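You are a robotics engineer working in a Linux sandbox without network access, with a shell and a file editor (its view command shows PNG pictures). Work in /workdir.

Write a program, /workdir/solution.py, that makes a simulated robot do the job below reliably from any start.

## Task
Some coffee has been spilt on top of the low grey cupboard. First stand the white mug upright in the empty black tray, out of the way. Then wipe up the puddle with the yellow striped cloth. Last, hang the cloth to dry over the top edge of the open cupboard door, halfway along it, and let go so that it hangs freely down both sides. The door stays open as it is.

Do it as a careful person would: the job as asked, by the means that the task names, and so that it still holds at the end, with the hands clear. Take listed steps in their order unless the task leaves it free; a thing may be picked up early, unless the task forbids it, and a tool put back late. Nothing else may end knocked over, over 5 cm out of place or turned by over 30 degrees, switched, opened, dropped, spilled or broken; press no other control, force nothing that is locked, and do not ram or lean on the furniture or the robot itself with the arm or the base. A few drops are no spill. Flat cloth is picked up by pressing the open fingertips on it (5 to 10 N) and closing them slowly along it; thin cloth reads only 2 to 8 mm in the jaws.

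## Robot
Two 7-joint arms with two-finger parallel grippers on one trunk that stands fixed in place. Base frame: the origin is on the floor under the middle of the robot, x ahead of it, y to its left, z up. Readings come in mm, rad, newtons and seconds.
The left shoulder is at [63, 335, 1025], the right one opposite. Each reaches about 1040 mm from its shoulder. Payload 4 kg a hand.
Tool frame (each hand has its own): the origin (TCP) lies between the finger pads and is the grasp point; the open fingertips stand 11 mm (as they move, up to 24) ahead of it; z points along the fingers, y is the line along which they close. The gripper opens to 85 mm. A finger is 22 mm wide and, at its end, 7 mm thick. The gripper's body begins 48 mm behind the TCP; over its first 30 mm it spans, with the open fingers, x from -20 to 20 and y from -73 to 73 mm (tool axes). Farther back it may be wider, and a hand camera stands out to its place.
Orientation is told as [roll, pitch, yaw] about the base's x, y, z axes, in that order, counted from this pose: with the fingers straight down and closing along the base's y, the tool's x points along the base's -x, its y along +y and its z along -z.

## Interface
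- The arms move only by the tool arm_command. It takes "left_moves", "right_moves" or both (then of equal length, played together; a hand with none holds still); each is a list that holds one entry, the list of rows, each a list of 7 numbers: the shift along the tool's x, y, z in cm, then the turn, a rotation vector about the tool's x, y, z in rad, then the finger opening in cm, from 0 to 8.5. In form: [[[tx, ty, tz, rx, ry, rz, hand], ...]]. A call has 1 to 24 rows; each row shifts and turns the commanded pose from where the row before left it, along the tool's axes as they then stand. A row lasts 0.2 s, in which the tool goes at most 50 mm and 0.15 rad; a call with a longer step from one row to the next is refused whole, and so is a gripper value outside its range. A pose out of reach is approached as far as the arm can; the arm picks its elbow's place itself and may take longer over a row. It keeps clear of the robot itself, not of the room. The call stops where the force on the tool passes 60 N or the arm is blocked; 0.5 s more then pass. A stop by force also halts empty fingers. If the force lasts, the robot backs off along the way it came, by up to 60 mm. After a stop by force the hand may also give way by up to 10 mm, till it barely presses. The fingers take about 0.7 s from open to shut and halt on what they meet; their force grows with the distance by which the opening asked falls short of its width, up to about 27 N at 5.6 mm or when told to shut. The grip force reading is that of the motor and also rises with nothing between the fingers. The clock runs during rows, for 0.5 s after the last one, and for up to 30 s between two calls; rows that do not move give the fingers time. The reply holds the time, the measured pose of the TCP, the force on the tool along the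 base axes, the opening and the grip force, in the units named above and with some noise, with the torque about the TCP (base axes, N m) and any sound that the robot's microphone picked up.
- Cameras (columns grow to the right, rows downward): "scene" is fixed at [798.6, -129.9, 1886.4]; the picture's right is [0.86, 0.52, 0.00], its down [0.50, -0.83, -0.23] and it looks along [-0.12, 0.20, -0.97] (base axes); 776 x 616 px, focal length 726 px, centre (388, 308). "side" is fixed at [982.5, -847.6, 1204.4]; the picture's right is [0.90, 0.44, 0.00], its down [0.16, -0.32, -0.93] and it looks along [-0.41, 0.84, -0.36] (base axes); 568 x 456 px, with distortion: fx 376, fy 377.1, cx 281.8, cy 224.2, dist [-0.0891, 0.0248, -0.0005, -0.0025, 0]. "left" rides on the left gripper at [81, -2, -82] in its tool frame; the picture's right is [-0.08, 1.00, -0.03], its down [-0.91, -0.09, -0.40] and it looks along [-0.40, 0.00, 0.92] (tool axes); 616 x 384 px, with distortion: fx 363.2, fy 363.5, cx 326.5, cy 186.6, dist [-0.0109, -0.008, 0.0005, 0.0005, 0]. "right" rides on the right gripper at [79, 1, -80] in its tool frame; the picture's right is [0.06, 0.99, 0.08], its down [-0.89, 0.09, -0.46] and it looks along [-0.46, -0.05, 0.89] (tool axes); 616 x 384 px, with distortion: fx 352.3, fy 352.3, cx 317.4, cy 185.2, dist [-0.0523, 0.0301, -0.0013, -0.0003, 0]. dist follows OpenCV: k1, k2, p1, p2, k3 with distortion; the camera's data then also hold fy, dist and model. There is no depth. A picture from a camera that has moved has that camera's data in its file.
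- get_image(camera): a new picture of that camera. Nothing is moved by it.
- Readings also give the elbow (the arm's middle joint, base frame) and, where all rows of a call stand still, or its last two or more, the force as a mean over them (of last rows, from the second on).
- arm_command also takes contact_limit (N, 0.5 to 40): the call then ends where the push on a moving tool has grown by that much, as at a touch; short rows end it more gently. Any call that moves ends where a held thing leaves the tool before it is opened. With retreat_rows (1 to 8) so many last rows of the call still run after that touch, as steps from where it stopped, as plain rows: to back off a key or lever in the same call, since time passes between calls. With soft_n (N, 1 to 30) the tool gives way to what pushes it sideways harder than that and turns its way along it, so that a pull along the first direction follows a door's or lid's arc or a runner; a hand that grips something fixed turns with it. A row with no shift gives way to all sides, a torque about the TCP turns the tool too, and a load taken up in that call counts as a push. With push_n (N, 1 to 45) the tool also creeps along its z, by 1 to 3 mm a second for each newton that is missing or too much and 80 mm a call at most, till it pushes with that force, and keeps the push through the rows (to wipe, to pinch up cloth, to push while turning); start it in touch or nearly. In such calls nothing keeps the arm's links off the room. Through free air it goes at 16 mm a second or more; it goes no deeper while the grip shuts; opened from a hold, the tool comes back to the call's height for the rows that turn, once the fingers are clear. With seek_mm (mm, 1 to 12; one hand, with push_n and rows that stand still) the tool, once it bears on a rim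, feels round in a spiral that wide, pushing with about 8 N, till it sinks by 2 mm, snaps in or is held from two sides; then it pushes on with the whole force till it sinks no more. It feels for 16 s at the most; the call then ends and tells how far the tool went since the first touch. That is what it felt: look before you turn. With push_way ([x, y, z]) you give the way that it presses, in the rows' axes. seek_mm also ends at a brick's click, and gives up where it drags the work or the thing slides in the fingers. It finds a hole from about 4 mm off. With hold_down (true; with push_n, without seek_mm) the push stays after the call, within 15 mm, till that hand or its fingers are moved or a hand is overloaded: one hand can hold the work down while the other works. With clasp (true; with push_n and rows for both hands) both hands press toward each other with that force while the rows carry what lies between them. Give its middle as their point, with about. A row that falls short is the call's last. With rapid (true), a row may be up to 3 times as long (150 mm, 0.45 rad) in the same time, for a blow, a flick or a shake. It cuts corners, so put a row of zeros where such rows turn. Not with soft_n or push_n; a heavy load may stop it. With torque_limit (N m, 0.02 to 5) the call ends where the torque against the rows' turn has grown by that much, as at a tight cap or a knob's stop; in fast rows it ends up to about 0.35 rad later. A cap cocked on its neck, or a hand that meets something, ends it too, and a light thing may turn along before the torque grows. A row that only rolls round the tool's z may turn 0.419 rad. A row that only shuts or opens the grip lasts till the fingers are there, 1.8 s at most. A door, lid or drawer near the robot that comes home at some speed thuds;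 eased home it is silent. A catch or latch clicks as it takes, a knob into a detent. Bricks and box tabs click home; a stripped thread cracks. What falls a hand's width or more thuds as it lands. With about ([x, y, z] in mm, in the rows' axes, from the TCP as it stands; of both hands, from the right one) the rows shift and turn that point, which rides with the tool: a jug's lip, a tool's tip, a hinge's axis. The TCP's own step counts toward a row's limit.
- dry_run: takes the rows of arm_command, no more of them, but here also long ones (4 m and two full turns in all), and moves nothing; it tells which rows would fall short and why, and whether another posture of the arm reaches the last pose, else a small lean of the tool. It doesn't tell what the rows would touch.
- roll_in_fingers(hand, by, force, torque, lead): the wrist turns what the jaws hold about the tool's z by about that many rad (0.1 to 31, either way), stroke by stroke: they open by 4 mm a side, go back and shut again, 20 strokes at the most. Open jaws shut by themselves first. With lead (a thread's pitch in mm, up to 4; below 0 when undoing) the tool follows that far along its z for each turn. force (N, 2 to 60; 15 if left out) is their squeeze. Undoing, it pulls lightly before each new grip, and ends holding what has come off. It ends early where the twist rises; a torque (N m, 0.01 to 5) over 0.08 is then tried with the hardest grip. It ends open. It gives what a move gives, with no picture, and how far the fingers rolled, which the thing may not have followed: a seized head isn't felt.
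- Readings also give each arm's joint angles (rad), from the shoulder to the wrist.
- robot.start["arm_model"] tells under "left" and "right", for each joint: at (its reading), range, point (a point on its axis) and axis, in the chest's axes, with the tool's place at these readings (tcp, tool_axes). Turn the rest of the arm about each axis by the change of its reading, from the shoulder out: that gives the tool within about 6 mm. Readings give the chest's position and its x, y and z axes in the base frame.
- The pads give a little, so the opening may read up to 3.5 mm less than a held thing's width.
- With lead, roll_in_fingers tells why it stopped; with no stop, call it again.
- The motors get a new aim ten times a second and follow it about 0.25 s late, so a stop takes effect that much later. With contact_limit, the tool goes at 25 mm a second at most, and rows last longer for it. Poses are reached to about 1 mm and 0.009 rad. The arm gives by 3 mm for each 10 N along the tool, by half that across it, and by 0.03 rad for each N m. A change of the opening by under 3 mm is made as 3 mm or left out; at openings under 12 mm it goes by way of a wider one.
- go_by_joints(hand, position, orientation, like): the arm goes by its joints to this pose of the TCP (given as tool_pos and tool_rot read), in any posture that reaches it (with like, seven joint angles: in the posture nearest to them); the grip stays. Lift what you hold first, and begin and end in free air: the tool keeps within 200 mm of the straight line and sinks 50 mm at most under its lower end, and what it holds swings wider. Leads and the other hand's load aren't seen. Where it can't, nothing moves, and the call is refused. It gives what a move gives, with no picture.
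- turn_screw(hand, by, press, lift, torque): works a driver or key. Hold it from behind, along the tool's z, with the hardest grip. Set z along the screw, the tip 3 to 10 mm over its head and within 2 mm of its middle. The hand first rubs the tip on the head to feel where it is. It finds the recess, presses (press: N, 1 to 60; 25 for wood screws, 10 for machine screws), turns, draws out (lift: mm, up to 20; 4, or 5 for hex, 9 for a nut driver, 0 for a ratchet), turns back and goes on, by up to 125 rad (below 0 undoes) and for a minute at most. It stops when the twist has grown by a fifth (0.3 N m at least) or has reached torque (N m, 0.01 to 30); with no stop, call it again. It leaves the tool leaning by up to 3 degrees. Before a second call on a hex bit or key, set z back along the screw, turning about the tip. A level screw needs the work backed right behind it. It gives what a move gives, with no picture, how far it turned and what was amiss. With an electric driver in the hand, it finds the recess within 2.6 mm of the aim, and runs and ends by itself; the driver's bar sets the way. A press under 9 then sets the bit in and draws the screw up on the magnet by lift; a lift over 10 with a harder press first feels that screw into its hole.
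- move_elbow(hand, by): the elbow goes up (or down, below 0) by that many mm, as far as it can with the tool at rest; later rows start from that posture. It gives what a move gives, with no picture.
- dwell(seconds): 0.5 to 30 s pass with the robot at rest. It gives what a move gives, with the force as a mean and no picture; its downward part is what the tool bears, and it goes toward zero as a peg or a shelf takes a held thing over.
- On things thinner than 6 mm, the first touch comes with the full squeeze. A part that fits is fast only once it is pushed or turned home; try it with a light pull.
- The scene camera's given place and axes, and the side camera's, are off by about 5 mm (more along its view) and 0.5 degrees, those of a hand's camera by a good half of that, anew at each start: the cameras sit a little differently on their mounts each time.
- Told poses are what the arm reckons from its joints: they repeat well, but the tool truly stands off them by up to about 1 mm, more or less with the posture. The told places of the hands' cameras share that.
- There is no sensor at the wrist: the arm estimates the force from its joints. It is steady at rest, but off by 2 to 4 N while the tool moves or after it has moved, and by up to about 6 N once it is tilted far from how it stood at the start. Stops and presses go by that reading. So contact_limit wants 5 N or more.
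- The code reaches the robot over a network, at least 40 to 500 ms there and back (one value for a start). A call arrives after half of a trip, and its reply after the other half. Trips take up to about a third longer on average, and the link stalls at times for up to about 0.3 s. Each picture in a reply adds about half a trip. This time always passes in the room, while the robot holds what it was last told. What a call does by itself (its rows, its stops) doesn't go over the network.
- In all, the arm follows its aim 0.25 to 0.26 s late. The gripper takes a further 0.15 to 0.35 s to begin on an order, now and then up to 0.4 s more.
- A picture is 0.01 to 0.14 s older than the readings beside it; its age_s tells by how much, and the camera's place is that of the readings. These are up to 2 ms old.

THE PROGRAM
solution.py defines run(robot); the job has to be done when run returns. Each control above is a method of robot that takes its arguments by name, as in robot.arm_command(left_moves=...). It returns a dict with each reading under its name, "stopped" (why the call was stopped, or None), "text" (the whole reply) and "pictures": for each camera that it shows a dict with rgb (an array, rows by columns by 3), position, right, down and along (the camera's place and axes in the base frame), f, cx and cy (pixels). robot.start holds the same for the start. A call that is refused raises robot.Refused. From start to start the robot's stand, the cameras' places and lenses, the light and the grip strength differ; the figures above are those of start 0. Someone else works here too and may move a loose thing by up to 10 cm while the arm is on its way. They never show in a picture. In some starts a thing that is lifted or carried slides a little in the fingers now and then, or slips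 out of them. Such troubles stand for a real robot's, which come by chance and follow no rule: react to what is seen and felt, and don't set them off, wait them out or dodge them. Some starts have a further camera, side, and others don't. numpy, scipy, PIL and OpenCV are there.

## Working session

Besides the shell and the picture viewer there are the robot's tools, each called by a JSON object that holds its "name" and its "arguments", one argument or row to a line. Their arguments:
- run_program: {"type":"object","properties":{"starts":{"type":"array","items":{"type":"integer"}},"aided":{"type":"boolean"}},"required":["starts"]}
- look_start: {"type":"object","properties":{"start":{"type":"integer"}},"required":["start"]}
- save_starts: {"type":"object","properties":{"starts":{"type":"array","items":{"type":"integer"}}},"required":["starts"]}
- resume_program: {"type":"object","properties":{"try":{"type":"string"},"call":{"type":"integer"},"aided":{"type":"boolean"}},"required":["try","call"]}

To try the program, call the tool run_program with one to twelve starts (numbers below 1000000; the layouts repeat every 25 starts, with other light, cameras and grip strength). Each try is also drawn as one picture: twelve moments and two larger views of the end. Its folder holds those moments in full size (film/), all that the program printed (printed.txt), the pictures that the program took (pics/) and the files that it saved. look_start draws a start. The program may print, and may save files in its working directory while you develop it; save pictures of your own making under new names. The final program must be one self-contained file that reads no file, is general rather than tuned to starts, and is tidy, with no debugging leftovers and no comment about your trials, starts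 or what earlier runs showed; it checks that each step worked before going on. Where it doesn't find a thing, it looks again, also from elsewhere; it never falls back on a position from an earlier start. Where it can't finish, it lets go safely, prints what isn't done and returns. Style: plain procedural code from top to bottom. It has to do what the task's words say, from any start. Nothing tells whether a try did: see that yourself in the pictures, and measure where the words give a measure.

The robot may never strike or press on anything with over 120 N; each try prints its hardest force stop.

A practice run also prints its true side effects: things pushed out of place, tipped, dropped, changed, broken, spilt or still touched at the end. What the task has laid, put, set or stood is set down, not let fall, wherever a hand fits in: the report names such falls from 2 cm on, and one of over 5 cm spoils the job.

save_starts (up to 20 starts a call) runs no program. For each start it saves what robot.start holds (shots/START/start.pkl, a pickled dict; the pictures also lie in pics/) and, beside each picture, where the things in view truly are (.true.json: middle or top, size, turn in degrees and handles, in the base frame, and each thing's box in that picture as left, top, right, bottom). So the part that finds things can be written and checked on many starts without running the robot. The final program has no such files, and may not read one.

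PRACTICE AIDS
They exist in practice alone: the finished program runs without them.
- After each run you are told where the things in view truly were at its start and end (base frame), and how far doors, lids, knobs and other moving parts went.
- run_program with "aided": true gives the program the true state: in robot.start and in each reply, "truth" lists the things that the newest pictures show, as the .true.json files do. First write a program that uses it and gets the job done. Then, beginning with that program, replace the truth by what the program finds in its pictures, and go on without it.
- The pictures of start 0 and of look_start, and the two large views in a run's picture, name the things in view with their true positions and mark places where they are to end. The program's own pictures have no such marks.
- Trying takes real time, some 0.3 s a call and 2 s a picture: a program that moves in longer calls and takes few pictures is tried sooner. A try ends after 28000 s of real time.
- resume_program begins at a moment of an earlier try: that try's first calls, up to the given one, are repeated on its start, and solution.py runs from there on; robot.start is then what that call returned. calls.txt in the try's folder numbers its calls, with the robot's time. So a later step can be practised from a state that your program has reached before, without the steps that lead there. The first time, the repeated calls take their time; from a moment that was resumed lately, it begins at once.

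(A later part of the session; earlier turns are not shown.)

View /workdir/tmp/m.png

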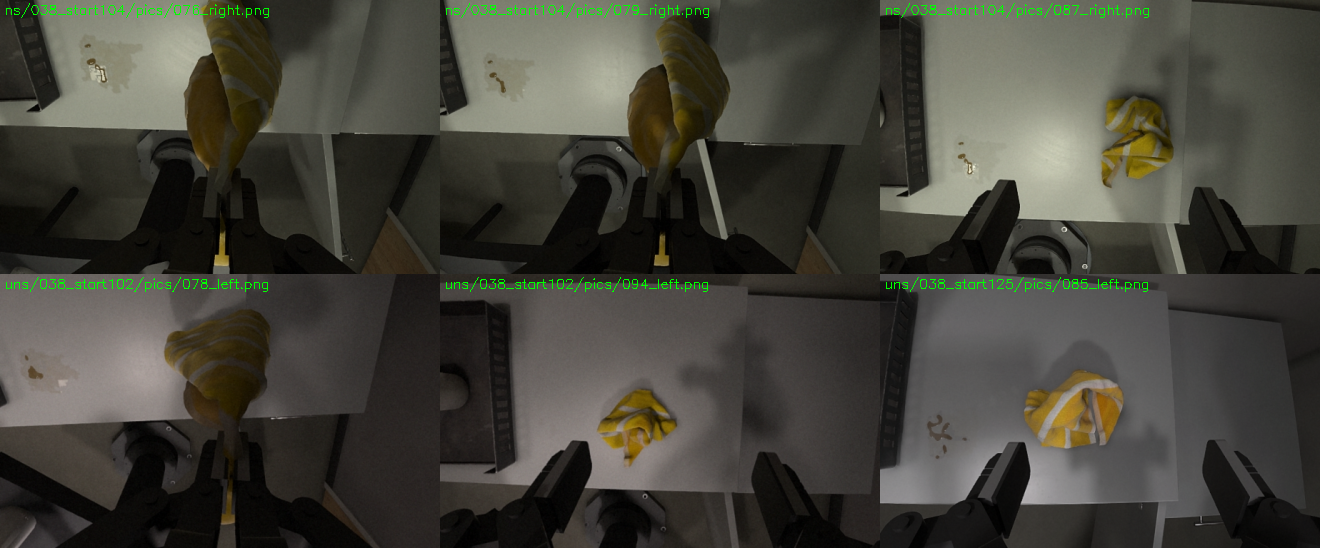

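```bash
cd /workdir && cat src/a_base.py
```

```text
"""Stand the mug in the tray, wipe up the coffee, and hang the cloth over the open door.

Lengths are in mm and angles in rad, in the robot's base frame.
"""
import itertools

import cv2
import numpy as np
from scipy import ndimage, optimize
from scipy.spatial import KDTree
from scipy.spatial.transform import Rotation

UP = np.array([0.0, 0.0, 1.0])
FINGERS_DOWN = np.diag([-1.0, 1.0, -1.0])
HANDS = ("left", "right")
OTHER = {"left": "right", "right": "left"}
SIDE = {"left": 1.0, "right": -1.0}

MUG_STEP, WIPE_STEP, HANG_STEP = "stand the mug in the tray", "wipe up the puddle", "hang the cloth over the door"

# The robot's own measures.
SHOULDER = {"left": np.array([60.0, 330.0, 1025.0]), "right": np.array([60.0, -330.0, 1025.0])}
UPPER_ARM, FOREARM, WRIST_TO_TCP = 421.0, 314.0, 310.0
EASY_REACH, FULL_REACH = 690.0, 722.0
SHUT_TIP = 24.0
WIDE = 85.0
PLATE_FRONT, PLATE_END = 165.0, 462.0
# Points on the open hand in tool axes, along the edges of its fingers, its body and its camera.
HAND_OUTLINE = np.concatenate(
    [np.linspace(a, b, 8) * (x, y, 1) for x in (-1, 1) for y in (-1, 1)
     for a, b in (((11, 50, 11), (20, 73, -48)), ((30, 30, -80), (35, 35, -250)))]
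    + [np.linspace((98, -45, z), (98, 45, z), 8) for z in (-76, -110)])

# How the mug and the cloth are taken.
RIM_OPENING, MUG_LIFT = 30.0, 92.0
PINCH_OPENING, PINCH_INSET, PRESS = 56.0, 53.0, 8.0

# The newest readings, the opening last asked of each hand, and each hand camera's seat on its tool.
readings, opening, mount = {}, {}, {}


# ---------------------------------------------------------------- geometry

def unit(v):
    return np.asarray(v, float) / np.linalg.norm(v)


def level(v):
    return np.array([v[0], v[1], 0.0])


def at_height(p, z):
    return np.array([p[0], p[1], z], float)


def way(angle):
    return np.array([np.cos(angle), np.sin(angle), 0.0])


def bearing(v):
    return np.arctan2(v[1], v[0])


def left_of(v):
    return np.array([-v[1], v[0], 0.0])


def apart(p, q):
    return float(np.hypot(p[0] - q[0], p[1] - q[1]))


def wrapped(angle):
    return (angle + np.pi) % (2 * np.pi) - np.pi


def turn(vector):
    return Rotation.from_rotvec(vector).as_matrix()


def tool_axes(heading, lean=0.0, toward=None):
    """Fingers down with the camera on the side of heading, then the fingers leaned toward a bearing."""
    toward = heading if toward is None else toward
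    return turn(-lean * left_of(way(toward))) @ turn((heading + np.pi) * UP) @ FINGERS_DOWN


def tip_lead(width):
    """How far the fingertips stand ahead of the TCP at an opening."""
    return SHUT_TIP - 13.0 * (width / WIDE) ** 2.6


def posture(hand, place, axes, reach=EASY_REACH):
    """Joint angles of the elbow-up posture at a pose, and by how far (in rad) it is from comfortable."""
    wrist = place - WRIST_TO_TCP * axes[:, 2] - SHOULDER[hand]
    far, out = np.linalg.norm(wrist), np.hypot(wrist[0], wrist[1])
    span = np.clip(far, 150.0, UPPER_ARM + FOREARM - 1)
    elbow = np.arccos((span ** 2 - UPPER_ARM ** 2 - FOREARM ** 2) / (2 * UPPER_ARM * FOREARM))
    pitch = np.arctan2(out, wrist[2]) - np.arctan2(FOREARM * np.sin(elbow), UPPER_ARM + FOREARM * np.cos(elbow))
    rest = (turn(bearing(wrist) * UP) @ turn([0, pitch + elbow, 0])).T @ axes @ turn(np.pi * UP)
    swing, bend = np.arctan2(rest[1, 2], rest[0, 2]), np.arccos(np.clip(rest[2, 2], -1, 1))
    roll = np.arctan2(rest[2, 1], -rest[2, 0])
    sign = SIDE[hand]
    joints = [-sign * bearing(wrist), pitch, 0.0, elbow, sign * swing, bend, sign * roll]
    excess = [(far - reach) / 100, (230 - out) / 100, elbow - 2.3, abs(joints[0]) - 1.9,
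              abs(swing) - 1.7, bend - 1.85, 0.25 - bend, abs(roll) - 2.5]
    return [float(q) for q in joints], sum(max(0.0, e) for e in excess)


def easy_axes(hand, places, heading, toward=None, least=-0.8, reach=EASY_REACH):
    """The least leaned tool axes with which the arm reaches all the places comfortably."""
    if toward is None:
        toward = bearing(np.mean(places, axis=0) - SHOULDER[hand])

    def effort(lean):
        axes = tool_axes(heading, lean, toward)
        return 10 * max(posture(hand, place, axes, reach)[1] for place in places) + abs(lean)

    return tool_axes(heading, min(np.arange(least, 1.1, 0.02), key=effort), toward)


def lean_of(axes):
    return float(np.arccos(np.clip(-axes[2, 2], -1, 1)))


# ---------------------------------------------------------------- moving

def pose(hand):
    axes = Rotation.from_euler("xyz", readings[hand + "_tool_rot"]).as_matrix() @ FINGERS_DOWN
    return np.array(readings[hand + "_tool_pos"], float), axes


def play(robot, hand, rows, **options):
    """Play rows in as many calls as they need; gives the reason of a stop, or None."""
    for part in np.array_split(np.array(rows, float), (len(rows) + 23) // 24):
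        try:
            readings.update(robot.arm_command(**{hand + "_moves": [part.tolist()]}, **options))
        except robot.Refused as refusal:
            log("REFUSED ROWS", str(refusal))
            return f"refused: {refusal}"
        if readings["stopped"]:
            log("STOP", readings["stopped"]) if "as much as was asked" not in readings["stopped"] else 0
            return readings["stopped"]
    return None


def follow(robot, hand, path, step=35.0, **options):
    """Go in straight lines through (place, axes) pairs, by step mm a row; gives the reason of a stop."""
    place, axes = pose(hand)
    rows = []
    for goal, goal_axes in path:
        spin = Rotation.from_matrix(axes.T @ goal_axes).as_rotvec()
        count = int(max(np.linalg.norm(goal - place) / step, np.linalg.norm(spin) / 0.1)) + 1
        for _ in range(count):
            rows.append([*(axes.T @ (goal - place) / count / 10), *(spin / count), opening[hand] / 10])
            axes = axes @ turn(spin / count)
        place = goal
    return play(robot, hand, rows, **options)


def arrived(hand, place, axes):
    now, now_axes = pose(hand)
    return np.linalg.norm(now - place) < 12 and Rotation.from_matrix(now_axes.T @ axes).magnitude() < 0.1


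def swing_to(robot, hand, place, axes):
    """Go through free air into the elbow-up posture at a pose; tells whether the hand got there."""
    if arrived(hand, place, axes):
        return True
    orientation = Rotation.from_matrix(axes @ FINGERS_DOWN).as_euler("xyz")
    try:
        readings.update(robot.go_by_joints(hand=hand, position=place.tolist(), orientation=orientation.tolist(),
                                           like=posture(hand, place, axes)[0]))
    except robot.Refused as why:
        log("REFUSED", hand, place, str(why)[:110], str(why)[110:220])
        follow(robot, hand, [(place, axes)])
    return arrived(hand, place, axes)


def set_grip(robot, hand, width, rows=3):
    opening[hand] = width
    play(robot, hand, [[0, 0, 0, 0, 0, 0, width / 10]] * rows)


def touch_down(robot, hand, lowest, step=3.0):
    """Lower the hand gently, to a height at the most; tells whether it met something."""
    place, axes = pose(hand)
    return follow(robot, hand, [(at_height(place, lowest), axes)], step, contact_limit=6) is not None


def rise(robot, hand, z, step=30.0):
    """Lift the hand straight up to a height, leaning it farther if the reach asks for that."""
    place, axes = pose(hand)
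    if place[2] < z - 5:
        goal = at_height(place, z)
        if np.linalg.norm(goal - WRIST_TO_TCP * axes[:, 2] - SHOULDER[hand]) > EASY_REACH + 15:
            axes = easy_axes(hand, [goal], bearing(left_of(axes[:, 1])))
        follow(robot, hand, [(goal, axes)], step)


def park(robot, hand):
    """Put the hand out of the way, high beside its own shoulder."""
    heading = 1.15 * SIDE[hand]
    swing_to(robot, hand, SHOULDER[hand] + 340 * way(heading), tool_axes(heading))


# ---------------------------------------------------------------- cameras

def prepared(pic, hand=None):
    """Add to a picture its brightness, its yellow and brown pixels and those that the own fingers hide."""
    rgb = pic["rgb"].astype(np.float32)
    soft = cv2.GaussianBlur(rgb, (0, 0), 0.8) + 3
    greyish = soft[(soft.min(2) > 0.6 * soft.max(2)) & (soft.max(2) > 50) & (soft.max(2) < 250)]
    if len(greyish) > 500:
        soft /= np.median(greyish / greyish[:, 1:2], axis=0)
    red, green, blue = soft[..., 0], soft[..., 1], soft[..., 2]
    tint = (red - blue) / red
    hue = (green - blue) / np.maximum(red - blue, 1)
    hidden = np.zeros(red.shape, np.uint8)
    if hand is not None:
        place, axes = pose(hand)
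        half = readings[hand + "_grip_width"] / 2
        outline = [(half - 2, tip_lead(2 * half) + 3), (half + 11, tip_lead(2 * half) + 3),
                   (half + 24, -22), (75, -55), (max(half - 22, -2), -55)]
        for sign in (-1, 1):
            finger = np.array([(x, sign * y, z) for y, z in outline for x in (-14, 14)])
            pixels = np.stack(project(pic, place + finger @ axes.T), -1)
            cv2.fillConvexPoly(hidden, cv2.convexHull(pixels.astype(np.int32)), 1)
    return dict(pic, light=np.log(rgb.mean(2) + 12), white=np.log(soft.min(2) + 9), tint=tint, hidden=hidden,
                yellow=(tint > 0.3) & (red - blue > 14) & (hue > 0.55) & (hue < 1.15),
                brown=(tint > 0.4) & (red - blue > 14) & (hue > 0.1) & (hue < 0.69))


def picture(robot, camera):
    return prepared(robot.get_image(camera=camera)["pictures"][camera], camera if camera in HANDS else None)


def viewing_pose(hand, eye, target, facing, slack=320):
    """(effort, place, axes) of a pose whose camera, on the side of facing, looks from near eye at target."""
    seat, sight = mount[hand]
    inward = unit(level(SHOULDER[hand] - eye))
    choices = []
    for shift in range(-min(slack, 120), slack + 1, 40):
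        spot = eye + shift * inward
        gaze = unit(target - spot)
        for twist in np.arange(-0.8, 0.81, 0.2):
            upright = tool_axes(facing + twist)
            lean = np.arccos(np.clip(upright @ sight @ gaze, -1, 1))
            axes = turn(lean * unit(np.cross(upright @ sight, gaze) + 1e-9)) @ upright
            place = spot - axes @ seat
            joints, strain = posture(hand, place, axes)
            effort = 10 * strain + abs(shift) / 100 + 0.3 * abs(joints[6]) + lean ** 2 + 2.5 * twist ** 2
            choices.append((effort, place, axes))
    return min(choices, key=lambda choice: choice[0])


def look(robot, hand, views, facings):
    """A picture for each (eye, target) pair, all taken with the easiest of the facings."""
    plans = [[viewing_pose(hand, eye, target, facing) for eye, target in views] for facing in facings]
    pics = []
    for _, place, axes in min(plans, key=lambda plan: sum(view[0] for view in plan)):
        swing_to(robot, hand, place, axes)
        pics.append(picture(robot, hand))
    return pics


def project(pic, points):
    """Pixel columns and rows of points; those behind the camera or far aside land outside the picture."""
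    rel = np.asarray(points, float) - pic["position"]
    depth = np.maximum(rel @ pic["along"], 1e-3)
    x, y = np.clip(rel @ pic["right"] / depth, -1.6, 1.6), np.clip(rel @ pic["down"] / depth, -1.6, 1.6)
    k1, k2, p1, p2, k3 = pic.get("dist", np.zeros(5))
    r2 = np.minimum(x * x + y * y, 1.8)
    gain = 1 + r2 * (k1 + r2 * (k2 + r2 * k3))
    col = (x * gain + 2 * p1 * x * y + p2 * (r2 + 2 * x * x)) * pic["f"] + pic["cx"]
    row = (y * gain + p1 * (r2 + 2 * y * y) + 2 * p2 * x * y) * pic.get("fy", pic["f"]) + pic["cy"]
    return col, row


def grid(centre, along, half_length, half_width, cell):
    """Points of a level rectangle; columns run along the given way, rows to its left."""
    u = np.arange(-half_length, half_length + cell / 2, cell)
    v = np.arange(-half_width, half_width + cell / 2, cell)
    return centre + u[None, :, None] * along + v[:, None, None] * left_of(along)


def sample(pic, layer, points):
    """What a layer of the picture shows at a grid of points, and which of the points are in view."""
    image = pic[layer].astype(np.float32)
    col, row = (pixel.astype(np.float32) for pixel in project(pic, points))
    seen = (col > 1) & (col < image.shape[1] - 2) & (row > 1) & (row < image.shape[0] - 2)
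    values = cv2.remap(image, col, row, cv2.INTER_LINEAR, borderMode=cv2.BORDER_REPLICATE)
    return values, seen & (cv2.remap(pic["hidden"], col, row, cv2.INTER_NEAREST) == 0)
```

```bash
cd /workdir && cat src/b_vision.py
```

```text
# ---------------------------------------------------------------- finding things

def largest_blob(mask, gap):
    """The largest connected part of a mask, with gaps up to so many cells closed and holes filled."""
    disc = cv2.getStructuringElement(cv2.MORPH_ELLIPSE, (gap | 1, gap | 1))
    labels, count = ndimage.label(cv2.morphologyEx(mask.astype(np.uint8), cv2.MORPH_CLOSE, disc))
    if count == 0:
        return np.zeros(mask.shape, bool)
    return ndimage.binary_fill_holes(labels == 1 + np.argmax(np.bincount(labels.ravel())[1:]))


def find_cloth(pic, near, span=450.0):
    """The cloth as it shows on the level of near: its points and their middle."""
    points = grid(near, way(0), span, span, 3.0)
    yellow, seen = sample(pic, "yellow", points)
    blob = largest_blob(ndimage.binary_opening((yellow > 0.5) & seen), 9)
    if blob.sum() * 9 < 5000:
        return None
    return dict(points=points[blob], middle=points[blob].mean(0))


def cloth_corner(cloth, toward):
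    """The place at which to pinch the corner that points most nearly toward a point, and the way into the cloth."""
    box = cv2.boxPoints(cv2.minAreaRect(cloth["points"][:, :2].astype(np.float32)))
    outward = unit(level(min(box, key=lambda corner: apart(corner, toward)) - box.mean(0)))
    reach = cloth["points"] @ outward
    return cloth["points"][np.abs(reach.max() - PINCH_INSET - reach) < 6].mean(0), -outward


def cloth_moved(pic, cloth, near):
    """Whether a close picture shows cloth where none lay before, or bare top where it did."""
    points = grid(near, way(0), 120, 120, 3.0)
    yellow, seen = sample(pic, "yellow", points)
    yellow = ndimage.binary_opening((yellow > 0.5) & seen)
    from_before = KDTree(cloth["points"]).query(points)[0]
    from_now = 3 * ndimage.distance_transform_edt(~yellow & seen)
    log("cloth moved?", np.sum(yellow & (from_before > 15)), np.sum((from_before < 3) & (from_now > 15)))
    return np.sum(yellow & (from_before > 15)) + np.sum((from_before < 3) & (from_now > 15)) > 25


def top_height(first, second, near):
    """The level on which the coloured things of two pictures coincide."""
    def likeness(z):
        points = grid(at_height(near, z), way(0), 330, 330, 5.0)
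        (a, seen_a), (b, seen_b) = sample(first, "tint", points), sample(second, "tint", points)
        a, b = np.clip(a[seen_a & seen_b] - 0.2, 0, 0.35), np.clip(b[seen_a & seen_b] - 0.2, 0, 0.35)
        return 2 * (a @ b) / (a @ a + b @ b + 10)

    rough = max(near[2] + np.arange(-120, 121, 6.0), key=likeness)
    z = max(rough + np.arange(-5, 6.0), key=likeness)
    return z if likeness(z) > 0.8 else None


def find_puddle(pics, cloth):
    """The brown patch beside the cloth on which all the pictures agree."""
    points = grid(cloth["middle"], way(0), 600, 600, 3.0)
    votes, views = np.zeros(points.shape[:2]), np.zeros(points.shape[:2])
    for pic in pics:
        brown, seen = sample(pic, "brown", points)
        votes += (brown > 0.5) & seen
        views += seen
    blob = largest_blob(ndimage.binary_opening((votes == views) & (views >= 2)), 5)
    if not 400 < blob.sum() * 9 < 30000:
        return None
    middle = points[blob].mean(0)
    return dict(middle=middle, radius=float(np.linalg.norm(points[blob] - middle, axis=1).max()))


def find_front(pics, inside):
    """The top's front edge, between a place on the top and the robot: a point of it and the way inward."""
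    depths = np.arange(-420, 0, 3.0)
    best = 0.12, None
    for angle in bearing(inside) + np.radians(np.arange(-66, 66, 0.75)):
        inward = way(angle)
        points = inside + depths[:, None, None] * inward + np.arange(-600, 601, 12.0)[:, None] * left_of(inward)
        total, count = 0.0, 0.0
        for pic in pics:
            light, seen = sample(pic, "light", points)
            both = seen[3:] & seen[:-3]
            total += (np.clip(light[3:] - light[:-3], -0.3, 0.3) * both).sum(1) / 0.3
            count += both.sum(1)
        score = ndimage.uniform_filter1d(total / np.maximum(count, 60 * len(pics)), 3)
        score[inside @ inward + depths[3:] < PLATE_FRONT + 80] = 0
        k = int(np.argmax(score))
        if score[k] > best[0]:
            best = score[k], dict(point=inside + (depths[k] + 4.5) * inward, inward=inward)
    return best[1]


def depth_on_top(front, points):
    return (points - front["point"]) @ front["inward"]


def find_tray(pics, front, near):
    """The dark oblong with a brighter surround on all four sides."""
    cell, band = 5.0, 4
    best = 0.25, None
    for angle in bearing(front["inward"]) + np.radians(np.arange(-40, 41, 4)):
        points = grid(at_height(near, front["point"][2] + 35), way(angle), 600, 600, cell)
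        layers = [sample(pic, "light", points) for pic in pics]
        views = sum(seen * 1.0 for _, seen in layers)
        light = sum((light - np.median(pic["light"])) * seen for (light, seen), pic in zip(layers, pics))
        on_top = depth_on_top(front, points) > 100
        sizes = [(int(half), int(half * 0.74)) for half in np.arange(150, 200, 10) / cell]
        for cols, rows in sizes + [size[::-1] for size in sizes]:
            steps = []
            for axis, half, box in ((1, cols, (band, 2 * rows - 5)), (0, rows, (2 * cols - 5, band))):
                weight = cv2.blur(views, box)
                mean = np.where(weight > 0.3, cv2.blur(light, box) / np.maximum(weight, 0.3), np.nan)
                for sign in (-1, 1):
                    step = np.roll(mean, sign * (half + 3), axis) - np.roll(mean, sign * (half - 3), axis)
                    steps.append(np.minimum(np.nan_to_num(step), 1.0))
            score = (np.min(steps, axis=0) + 0.5 * np.mean(steps, axis=0)) / 1.5 * on_top
            at = np.unravel_index(np.argmax(score), score.shape)
            if score[at] > best[0]:
                best = score[at], dict(middle=points[at], axes=np.array([way(angle), left_of(way(angle))]),
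                                       half=np.array([cols, rows]) * cell)
    return best[1]


def outside_tray(tray, points):
    """How far points lie outside the tray's outline; below zero inside."""
    return (np.abs((points - tray["middle"]) @ tray["axes"].T) - tray["half"]).max(-1)


def rim_score(pic, middle, radius, axis=UP):
    """How much of a circle round an upright or a level axis shows as a thin bright ring."""
    angles, first = np.arange(72)[:, None] * np.pi / 36, left_of(way(bearing(axis)))
    spokes = np.cos(angles) * first + np.sin(angles) * np.cross(axis, first)
    light, seen = sample(pic, "light", middle + (radius + np.array([-4.5, -1, 1, 4.5]))[:, None, None] * spokes)
    ring, seen = (light[1] + light[2]) / 2, seen.all(0)
    steps = np.tanh((ring - light[0]) / 0.15) + np.tanh((ring - light[3]) / 0.15)
    return float(steps @ seen) / 2 / max(seen.sum(), 50)


def find_rim(pic, near, span, radii=(32, 35, 38, 41, 44)):
    """The mug's rim as it shows on the level of near: (middle, radius), or None."""
    cell = 2.0
    points = grid(near, way(0), span + 50, span + 50, cell)
    light, seen = sample(pic, "light", points)
    grey = seen & (sample(pic, "tint", points)[0] < 0.3)
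    ridges = []
    for angle in np.arange(12) * np.pi / 12:
        offset = 4.5 / cell * np.array([np.sin(angle), np.cos(angle)])
        beside = np.maximum(*(ndimage.shift(light, sign * offset, order=1, mode="nearest") for sign in (-1, 1)))
        ridges.append(cv2.dilate(np.tanh(np.maximum(light - beside, 0) / 0.12) * grey, np.ones((2, 2))))
    guesses = []
    for radius in radii:
        votes = sum(np.roll(ridges[k % 12], np.rint(radius / cell * way(k * np.pi / 12)[1::-1]).astype(int), (0, 1))
                    for k in range(24))
        peaks = np.argwhere(votes == ndimage.maximum_filter(votes, 15))
        guesses += [(votes[tuple(at)], *points[tuple(at)][:2], radius) for at in peaks]
    fits = []
    for guess in sorted(guesses, reverse=True)[:6]:
        first = np.array(guess[1:])
        fits.append(optimize.minimize(lambda v: -rim_score(pic, at_height(v, near[2]), v[2]), first,
                                      method="Nelder-Mead", bounds=np.transpose([first - [9, 9, 3], first + [9, 9, 3]]),
                                      options=dict(initial_simplex=np.vstack([first, first - 2 * np.eye(3)]),
                                                   xatol=0.1, fatol=1e-3)))
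    fit = min(fits, key=lambda f: f.fun)
    return (at_height(fit.x, near[2]), float(fit.x[2])) if -fit.fun > 0.45 else None


def rim_in_space(sightings):
    """Join two (picture, rim) sightings into the rim's true middle and radius; None if they disagree."""
    lines = []
    for pic, (middle, radius) in sightings:
        eye = pic["position"]
        rate = np.append(middle[:2] - eye[:2], radius) / (middle[2] - eye[2])
        lines.append((np.append(eye[:2], 0.0) - rate * eye[2], rate))
    (base_a, rate_a), (base_b, rate_b) = lines
    spread = rate_a - rate_b
    if np.linalg.norm(spread) < 0.15:
        return None
    z = (base_b - base_a) @ spread / (spread @ spread)
    a, b = base_a + z * rate_a, base_b + z * rate_b
    return (at_height(b, z), float(b[2])) if np.linalg.norm(a - b) < 6 else None


def find_mug(pics, near, span):
    """The rim's middle and radius from two pictures, or None."""
    rims = [find_rim(pic, near, span) for pic in pics]
    rim = None if None in rims else rim_in_space(zip(pics, rims))
    return rim if rim is not None and abs(rim[0][2] - near[2]) < 40 else None


def find_handle(pics, middle, radius):
    """The bearing of the mug's handle: the bright bar that stands out from its wall."""
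    def bar(angle):
        points = grid(middle - 14 * UP + (radius + 20) * way(angle), way(angle), 10, 12, 2.0)
        total = 0.0
        for pic in pics:
            light, seen = sample(pic, "light", points)
            step = light[5:8].mean(0) - np.maximum(light[0], light[-1])
            total += np.tanh(step / 0.15) @ (seen.all(0) & (sample(pic, "tint", points)[0].max(0) < 0.4))
        return total

    return max(np.arange(90) * np.pi / 45, key=bar)


def outline_score(pic, poses, radius, gap):
    """How well a lying mug shows at each (x, y, z, bearing, length): an edge all round and plain white inside."""
    middle, angle, length = poses[:, None, :3], poses[:, 3:4], poses[:, 4:, None]
    axis, across = (np.stack([np.cos(a), np.sin(a), 0 * a], -1) for a in (angle, angle + np.pi / 2))
    aside, above = (np.sum((pic["position"] - middle) * v, -1) for v in (across, UP))

    def spokes(angles):
        angles = (np.arctan2(aside, above) + angles)[..., None]
        return np.cos(angles) * UP + np.sin(angles) * across

    def edge(points, normals):
        (inner, seen_a), (outer, seen_b) = (sample(pic, "white", points + s * gap * normals) for s in (-1, 1))
        return np.tanh(np.abs(inner - outer) / 0.12) * (seen_a & seen_b)

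    spread = np.linspace(-1, 1, 5 if gap > 3 else 15)
    lengthwise = 0.42 * length * spread[:, None] * axis
    parts, rough = [], []
    for sign in (-1, 1):
        grazed = spokes(sign * np.arccos(radius / np.hypot(aside, above)))
        parts.append(edge(middle + radius * grazed + lengthwise, grazed).mean(1))
        parts.append(edge(middle + radius * spokes(1.1 * spread) + sign * length / 2 * axis, axis).mean(1))
        inside = middle + radius * spokes(0.7 * sign * spread) + 0.7 * lengthwise
        white, seen = sample(pic, "white", inside)
        rough.append((edge(inside, axis) + edge(inside, across) / 2 + ~seen
                      + np.clip(np.median(pic["white"]) - white, 0, 1)).mean(1))
    return (np.mean(parts, axis=0) + np.min(parts, axis=0)) / 2 - np.mean(rough, axis=0) / 2


def find_lying_mug(pics, near, span, radius, length):
    """A mug that lies on its side, its axis about level with near; the axis may be either way round."""
    def ranked(poses, gap):
        scores = np.concatenate([np.mean([outline_score(pic, part, radius, gap) for pic in pics], axis=0)
                                 for part in np.array_split(poses, len(poses) // 20000 + 1)])
        return poses[np.argsort(-scores)], scores.max()

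    def lattice(*values):
        return np.stack(np.meshgrid(*values), -1).reshape(-1, 5)

    shifts = np.arange(-span, span, 6.0)
    poses, _ = ranked(lattice(near[0] + shifts, near[1] + shifts, near[2], np.arange(18) * np.pi / 18, length), 5.0)
    for count, step, gap in ((100, 3.0, 4.0), (20, 2.0, 3.0), (10, 1.5, 2.0), (5, 1.0, 2.0), (5, 0.5, 1.5)):
        nearby = lattice(*np.outer([1, 1, 1.5, 0.022, 1.5], [-step, 0, step]))
        poses, score = ranked((poses[:count, None] + nearby).reshape(-1, 5), gap)
    log("lying", poses[0], score)
    return dict(middle=poses[0, :3], axis=way(poses[0, 3]), length=poses[0, 4], radius=radius) if score > 0.5 else None


def sideways_error(pic, mug, across):
    """How far a close picture shows a lying mug off its place, in a direction square to the view."""
    shifts = np.arange(-12, 12.1, 0.5)
    poses = np.array([[*(mug["middle"] + shift * across), bearing(mug["axis"]), mug["length"]] for shift in shifts])
    scores = sum(outline_score(pic, poses, mug["radius"] + more, 1.5) for more in np.arange(-2, 2.1, 0.5))
    return shifts[np.argmax(scores)]


def open_end(pics, mug):
    """The way in which a lying mug's mouth points: its lip steps sharply into shade, while its foot is rounded."""
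    def sharpness(axis):
        end = mug["middle"] + mug["length"] / 2 * axis
        pic = max(pics, key=lambda pic: unit(pic["position"] - end) @ axis)
        sight = unit(pic["position"] - end)
        if sight @ axis < 0.15:
            return 0.75
        aside, angles = unit(np.cross(axis, sight)), np.linspace(-0.7, 0.7, 15)[:, None, None]
        lip = end + mug["radius"] * (np.cos(angles) * np.cross(aside, axis) + np.sin(angles) * aside)
        light = sample(pic, "light", lip + np.arange(-24, 15.0)[:, None] * axis)[0]
        return np.median((light[:, :-3] - light[:, 3:]).max(1))

    log("sharp", sharpness(mug["axis"]), sharpness(-mug["axis"]))
    return max(mug["axis"], -mug["axis"], key=sharpness)


def door_evidence(pic, points, cell):
    """Where a grid whose columns run along the door shows a bright strip as wide as the door's top edge."""
    light, seen = sample(pic, "light", points)
    light = cv2.blur(light, (3, 1))
    inner, outer = int(round(5.5 / cell)), int(round(13 / cell))
    steps = [np.roll(light, sign * inner, 0) - np.roll(light, sign * outer, 0) for sign in (-1, 1)]
    seen = np.roll(seen, outer, 0) & np.roll(seen, -outer, 0)
    seen[:outer] = seen[-outer:] = False
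    return np.tanh(np.array(steps) / 0.12) * seen, seen


def find_strip(pic, front, z, near, span):
    """The door's top edge as it shows on level z: where it leaves the front edge, and its bearing."""
    foot = at_height(near - depth_on_top(front, near) * front["inward"], z)
    best = 0.3, None
    for angle in bearing(-front["inward"]) + np.radians(np.arange(-50, 50.1, 0.5)):
        points = grid(foot - 240 * front["inward"], way(angle), 190, span, 2.0)[:, ::5]
        score = door_evidence(pic, points, 2.0)[0].min(0).mean(1)
        score = ndimage.uniform_filter1d(score, 3)
        k = int(np.argmax(score))
        if score[k] > best[0]:
            best = score[k], (points[k].mean(0), angle)
    return best[1]


def find_door(pics, front, near):
    """The door's top edge from two pictures taken from either side of it."""
    guess = front["point"][2] - 25
    strips = [find_strip(pic, front, guess, near, 260) for pic in pics]
    if None in strips or abs(strips[0][1] - strips[1][1]) > 0.04:
        return None
    along = way((strips[0][1] + strips[1][1]) / 2)
    across = left_of(along)
    eyes = [pic["position"] for pic in pics]
    slopes = [(point - eye) @ across / (guess - eye[2]) for (point, _), eye in zip(strips, eyes)]
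    if abs(slopes[0] - slopes[1]) < 0.15:
        return None
    lift = (strips[1][0] - strips[0][0]) @ across / (slopes[0] - slopes[1])
    point = strips[0][0] + lift * (slopes[0] * across + UP)
    hinge = point - along * depth_on_top(front, point) / (along @ front["inward"])
    points = grid(hinge + 400 * along, along, 400, 20, 2.0)
    evidence = [door_evidence(pic, points, 2.0) for pic in pics]
    seen = sum(seen[10] * 1.0 for _, seen in evidence)
    strip = sum(steps[:, 10].min(0) for steps, _ in evidence)
    end = int(np.argmax(np.cumsum(strip - 0.35 * seen)))
    if abs(lift) > 40 or not 150 < end < 380 or not seen[end + 8]:
        return None
    return dict(middle=hinge + end * along, along=along, length=2.0 * end)


def hanging_part(pic, door, out):
    """How far down the cloth hangs on one side of the door, and how far it is off the door's middle."""
    lengths, drops = np.arange(-220, 221, 3.0), np.arange(0, 400, 3.0)
    points = door["middle"] + 32 * out + lengths[:, None] * door["along"] - drops[:, None, None] * UP
    yellow, seen = sample(pic, "yellow", points)
    if seen[drops < 200][:, np.abs(lengths) < 70].mean() < 0.6:
        return None
    rows, cols = np.nonzero(largest_blob(ndimage.binary_opening((yellow > 0.5) & seen), 9))
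    if len(rows) < 100 or rows.min() > 12:
        return 0.0, 0.0
    return float(drops[rows.max()]), float(lengths[cols].mean())


def stain(pic, puddle):
    """How much of the puddle's colour shows around its place, in square mm of full brown; None if hidden."""
    reach = puddle["radius"] + 45
    points = grid(puddle["middle"], way(0), reach, reach, 2.0)
    tint, seen = sample(pic, "tint", points)
    distance = np.linalg.norm(points - puddle["middle"], axis=-1)
    seen &= ~ndimage.binary_dilation(sample(pic, "yellow", points)[0] > 0.5, iterations=8) & (distance < reach)
    if seen[distance < puddle["radius"]].mean() < 0.85:
        return None
    excess = cv2.GaussianBlur(tint, (0, 0), 1.5) - np.percentile(tint[seen], 40)
    return float(4 * excess[seen & (excess > 0.08)].sum())
```

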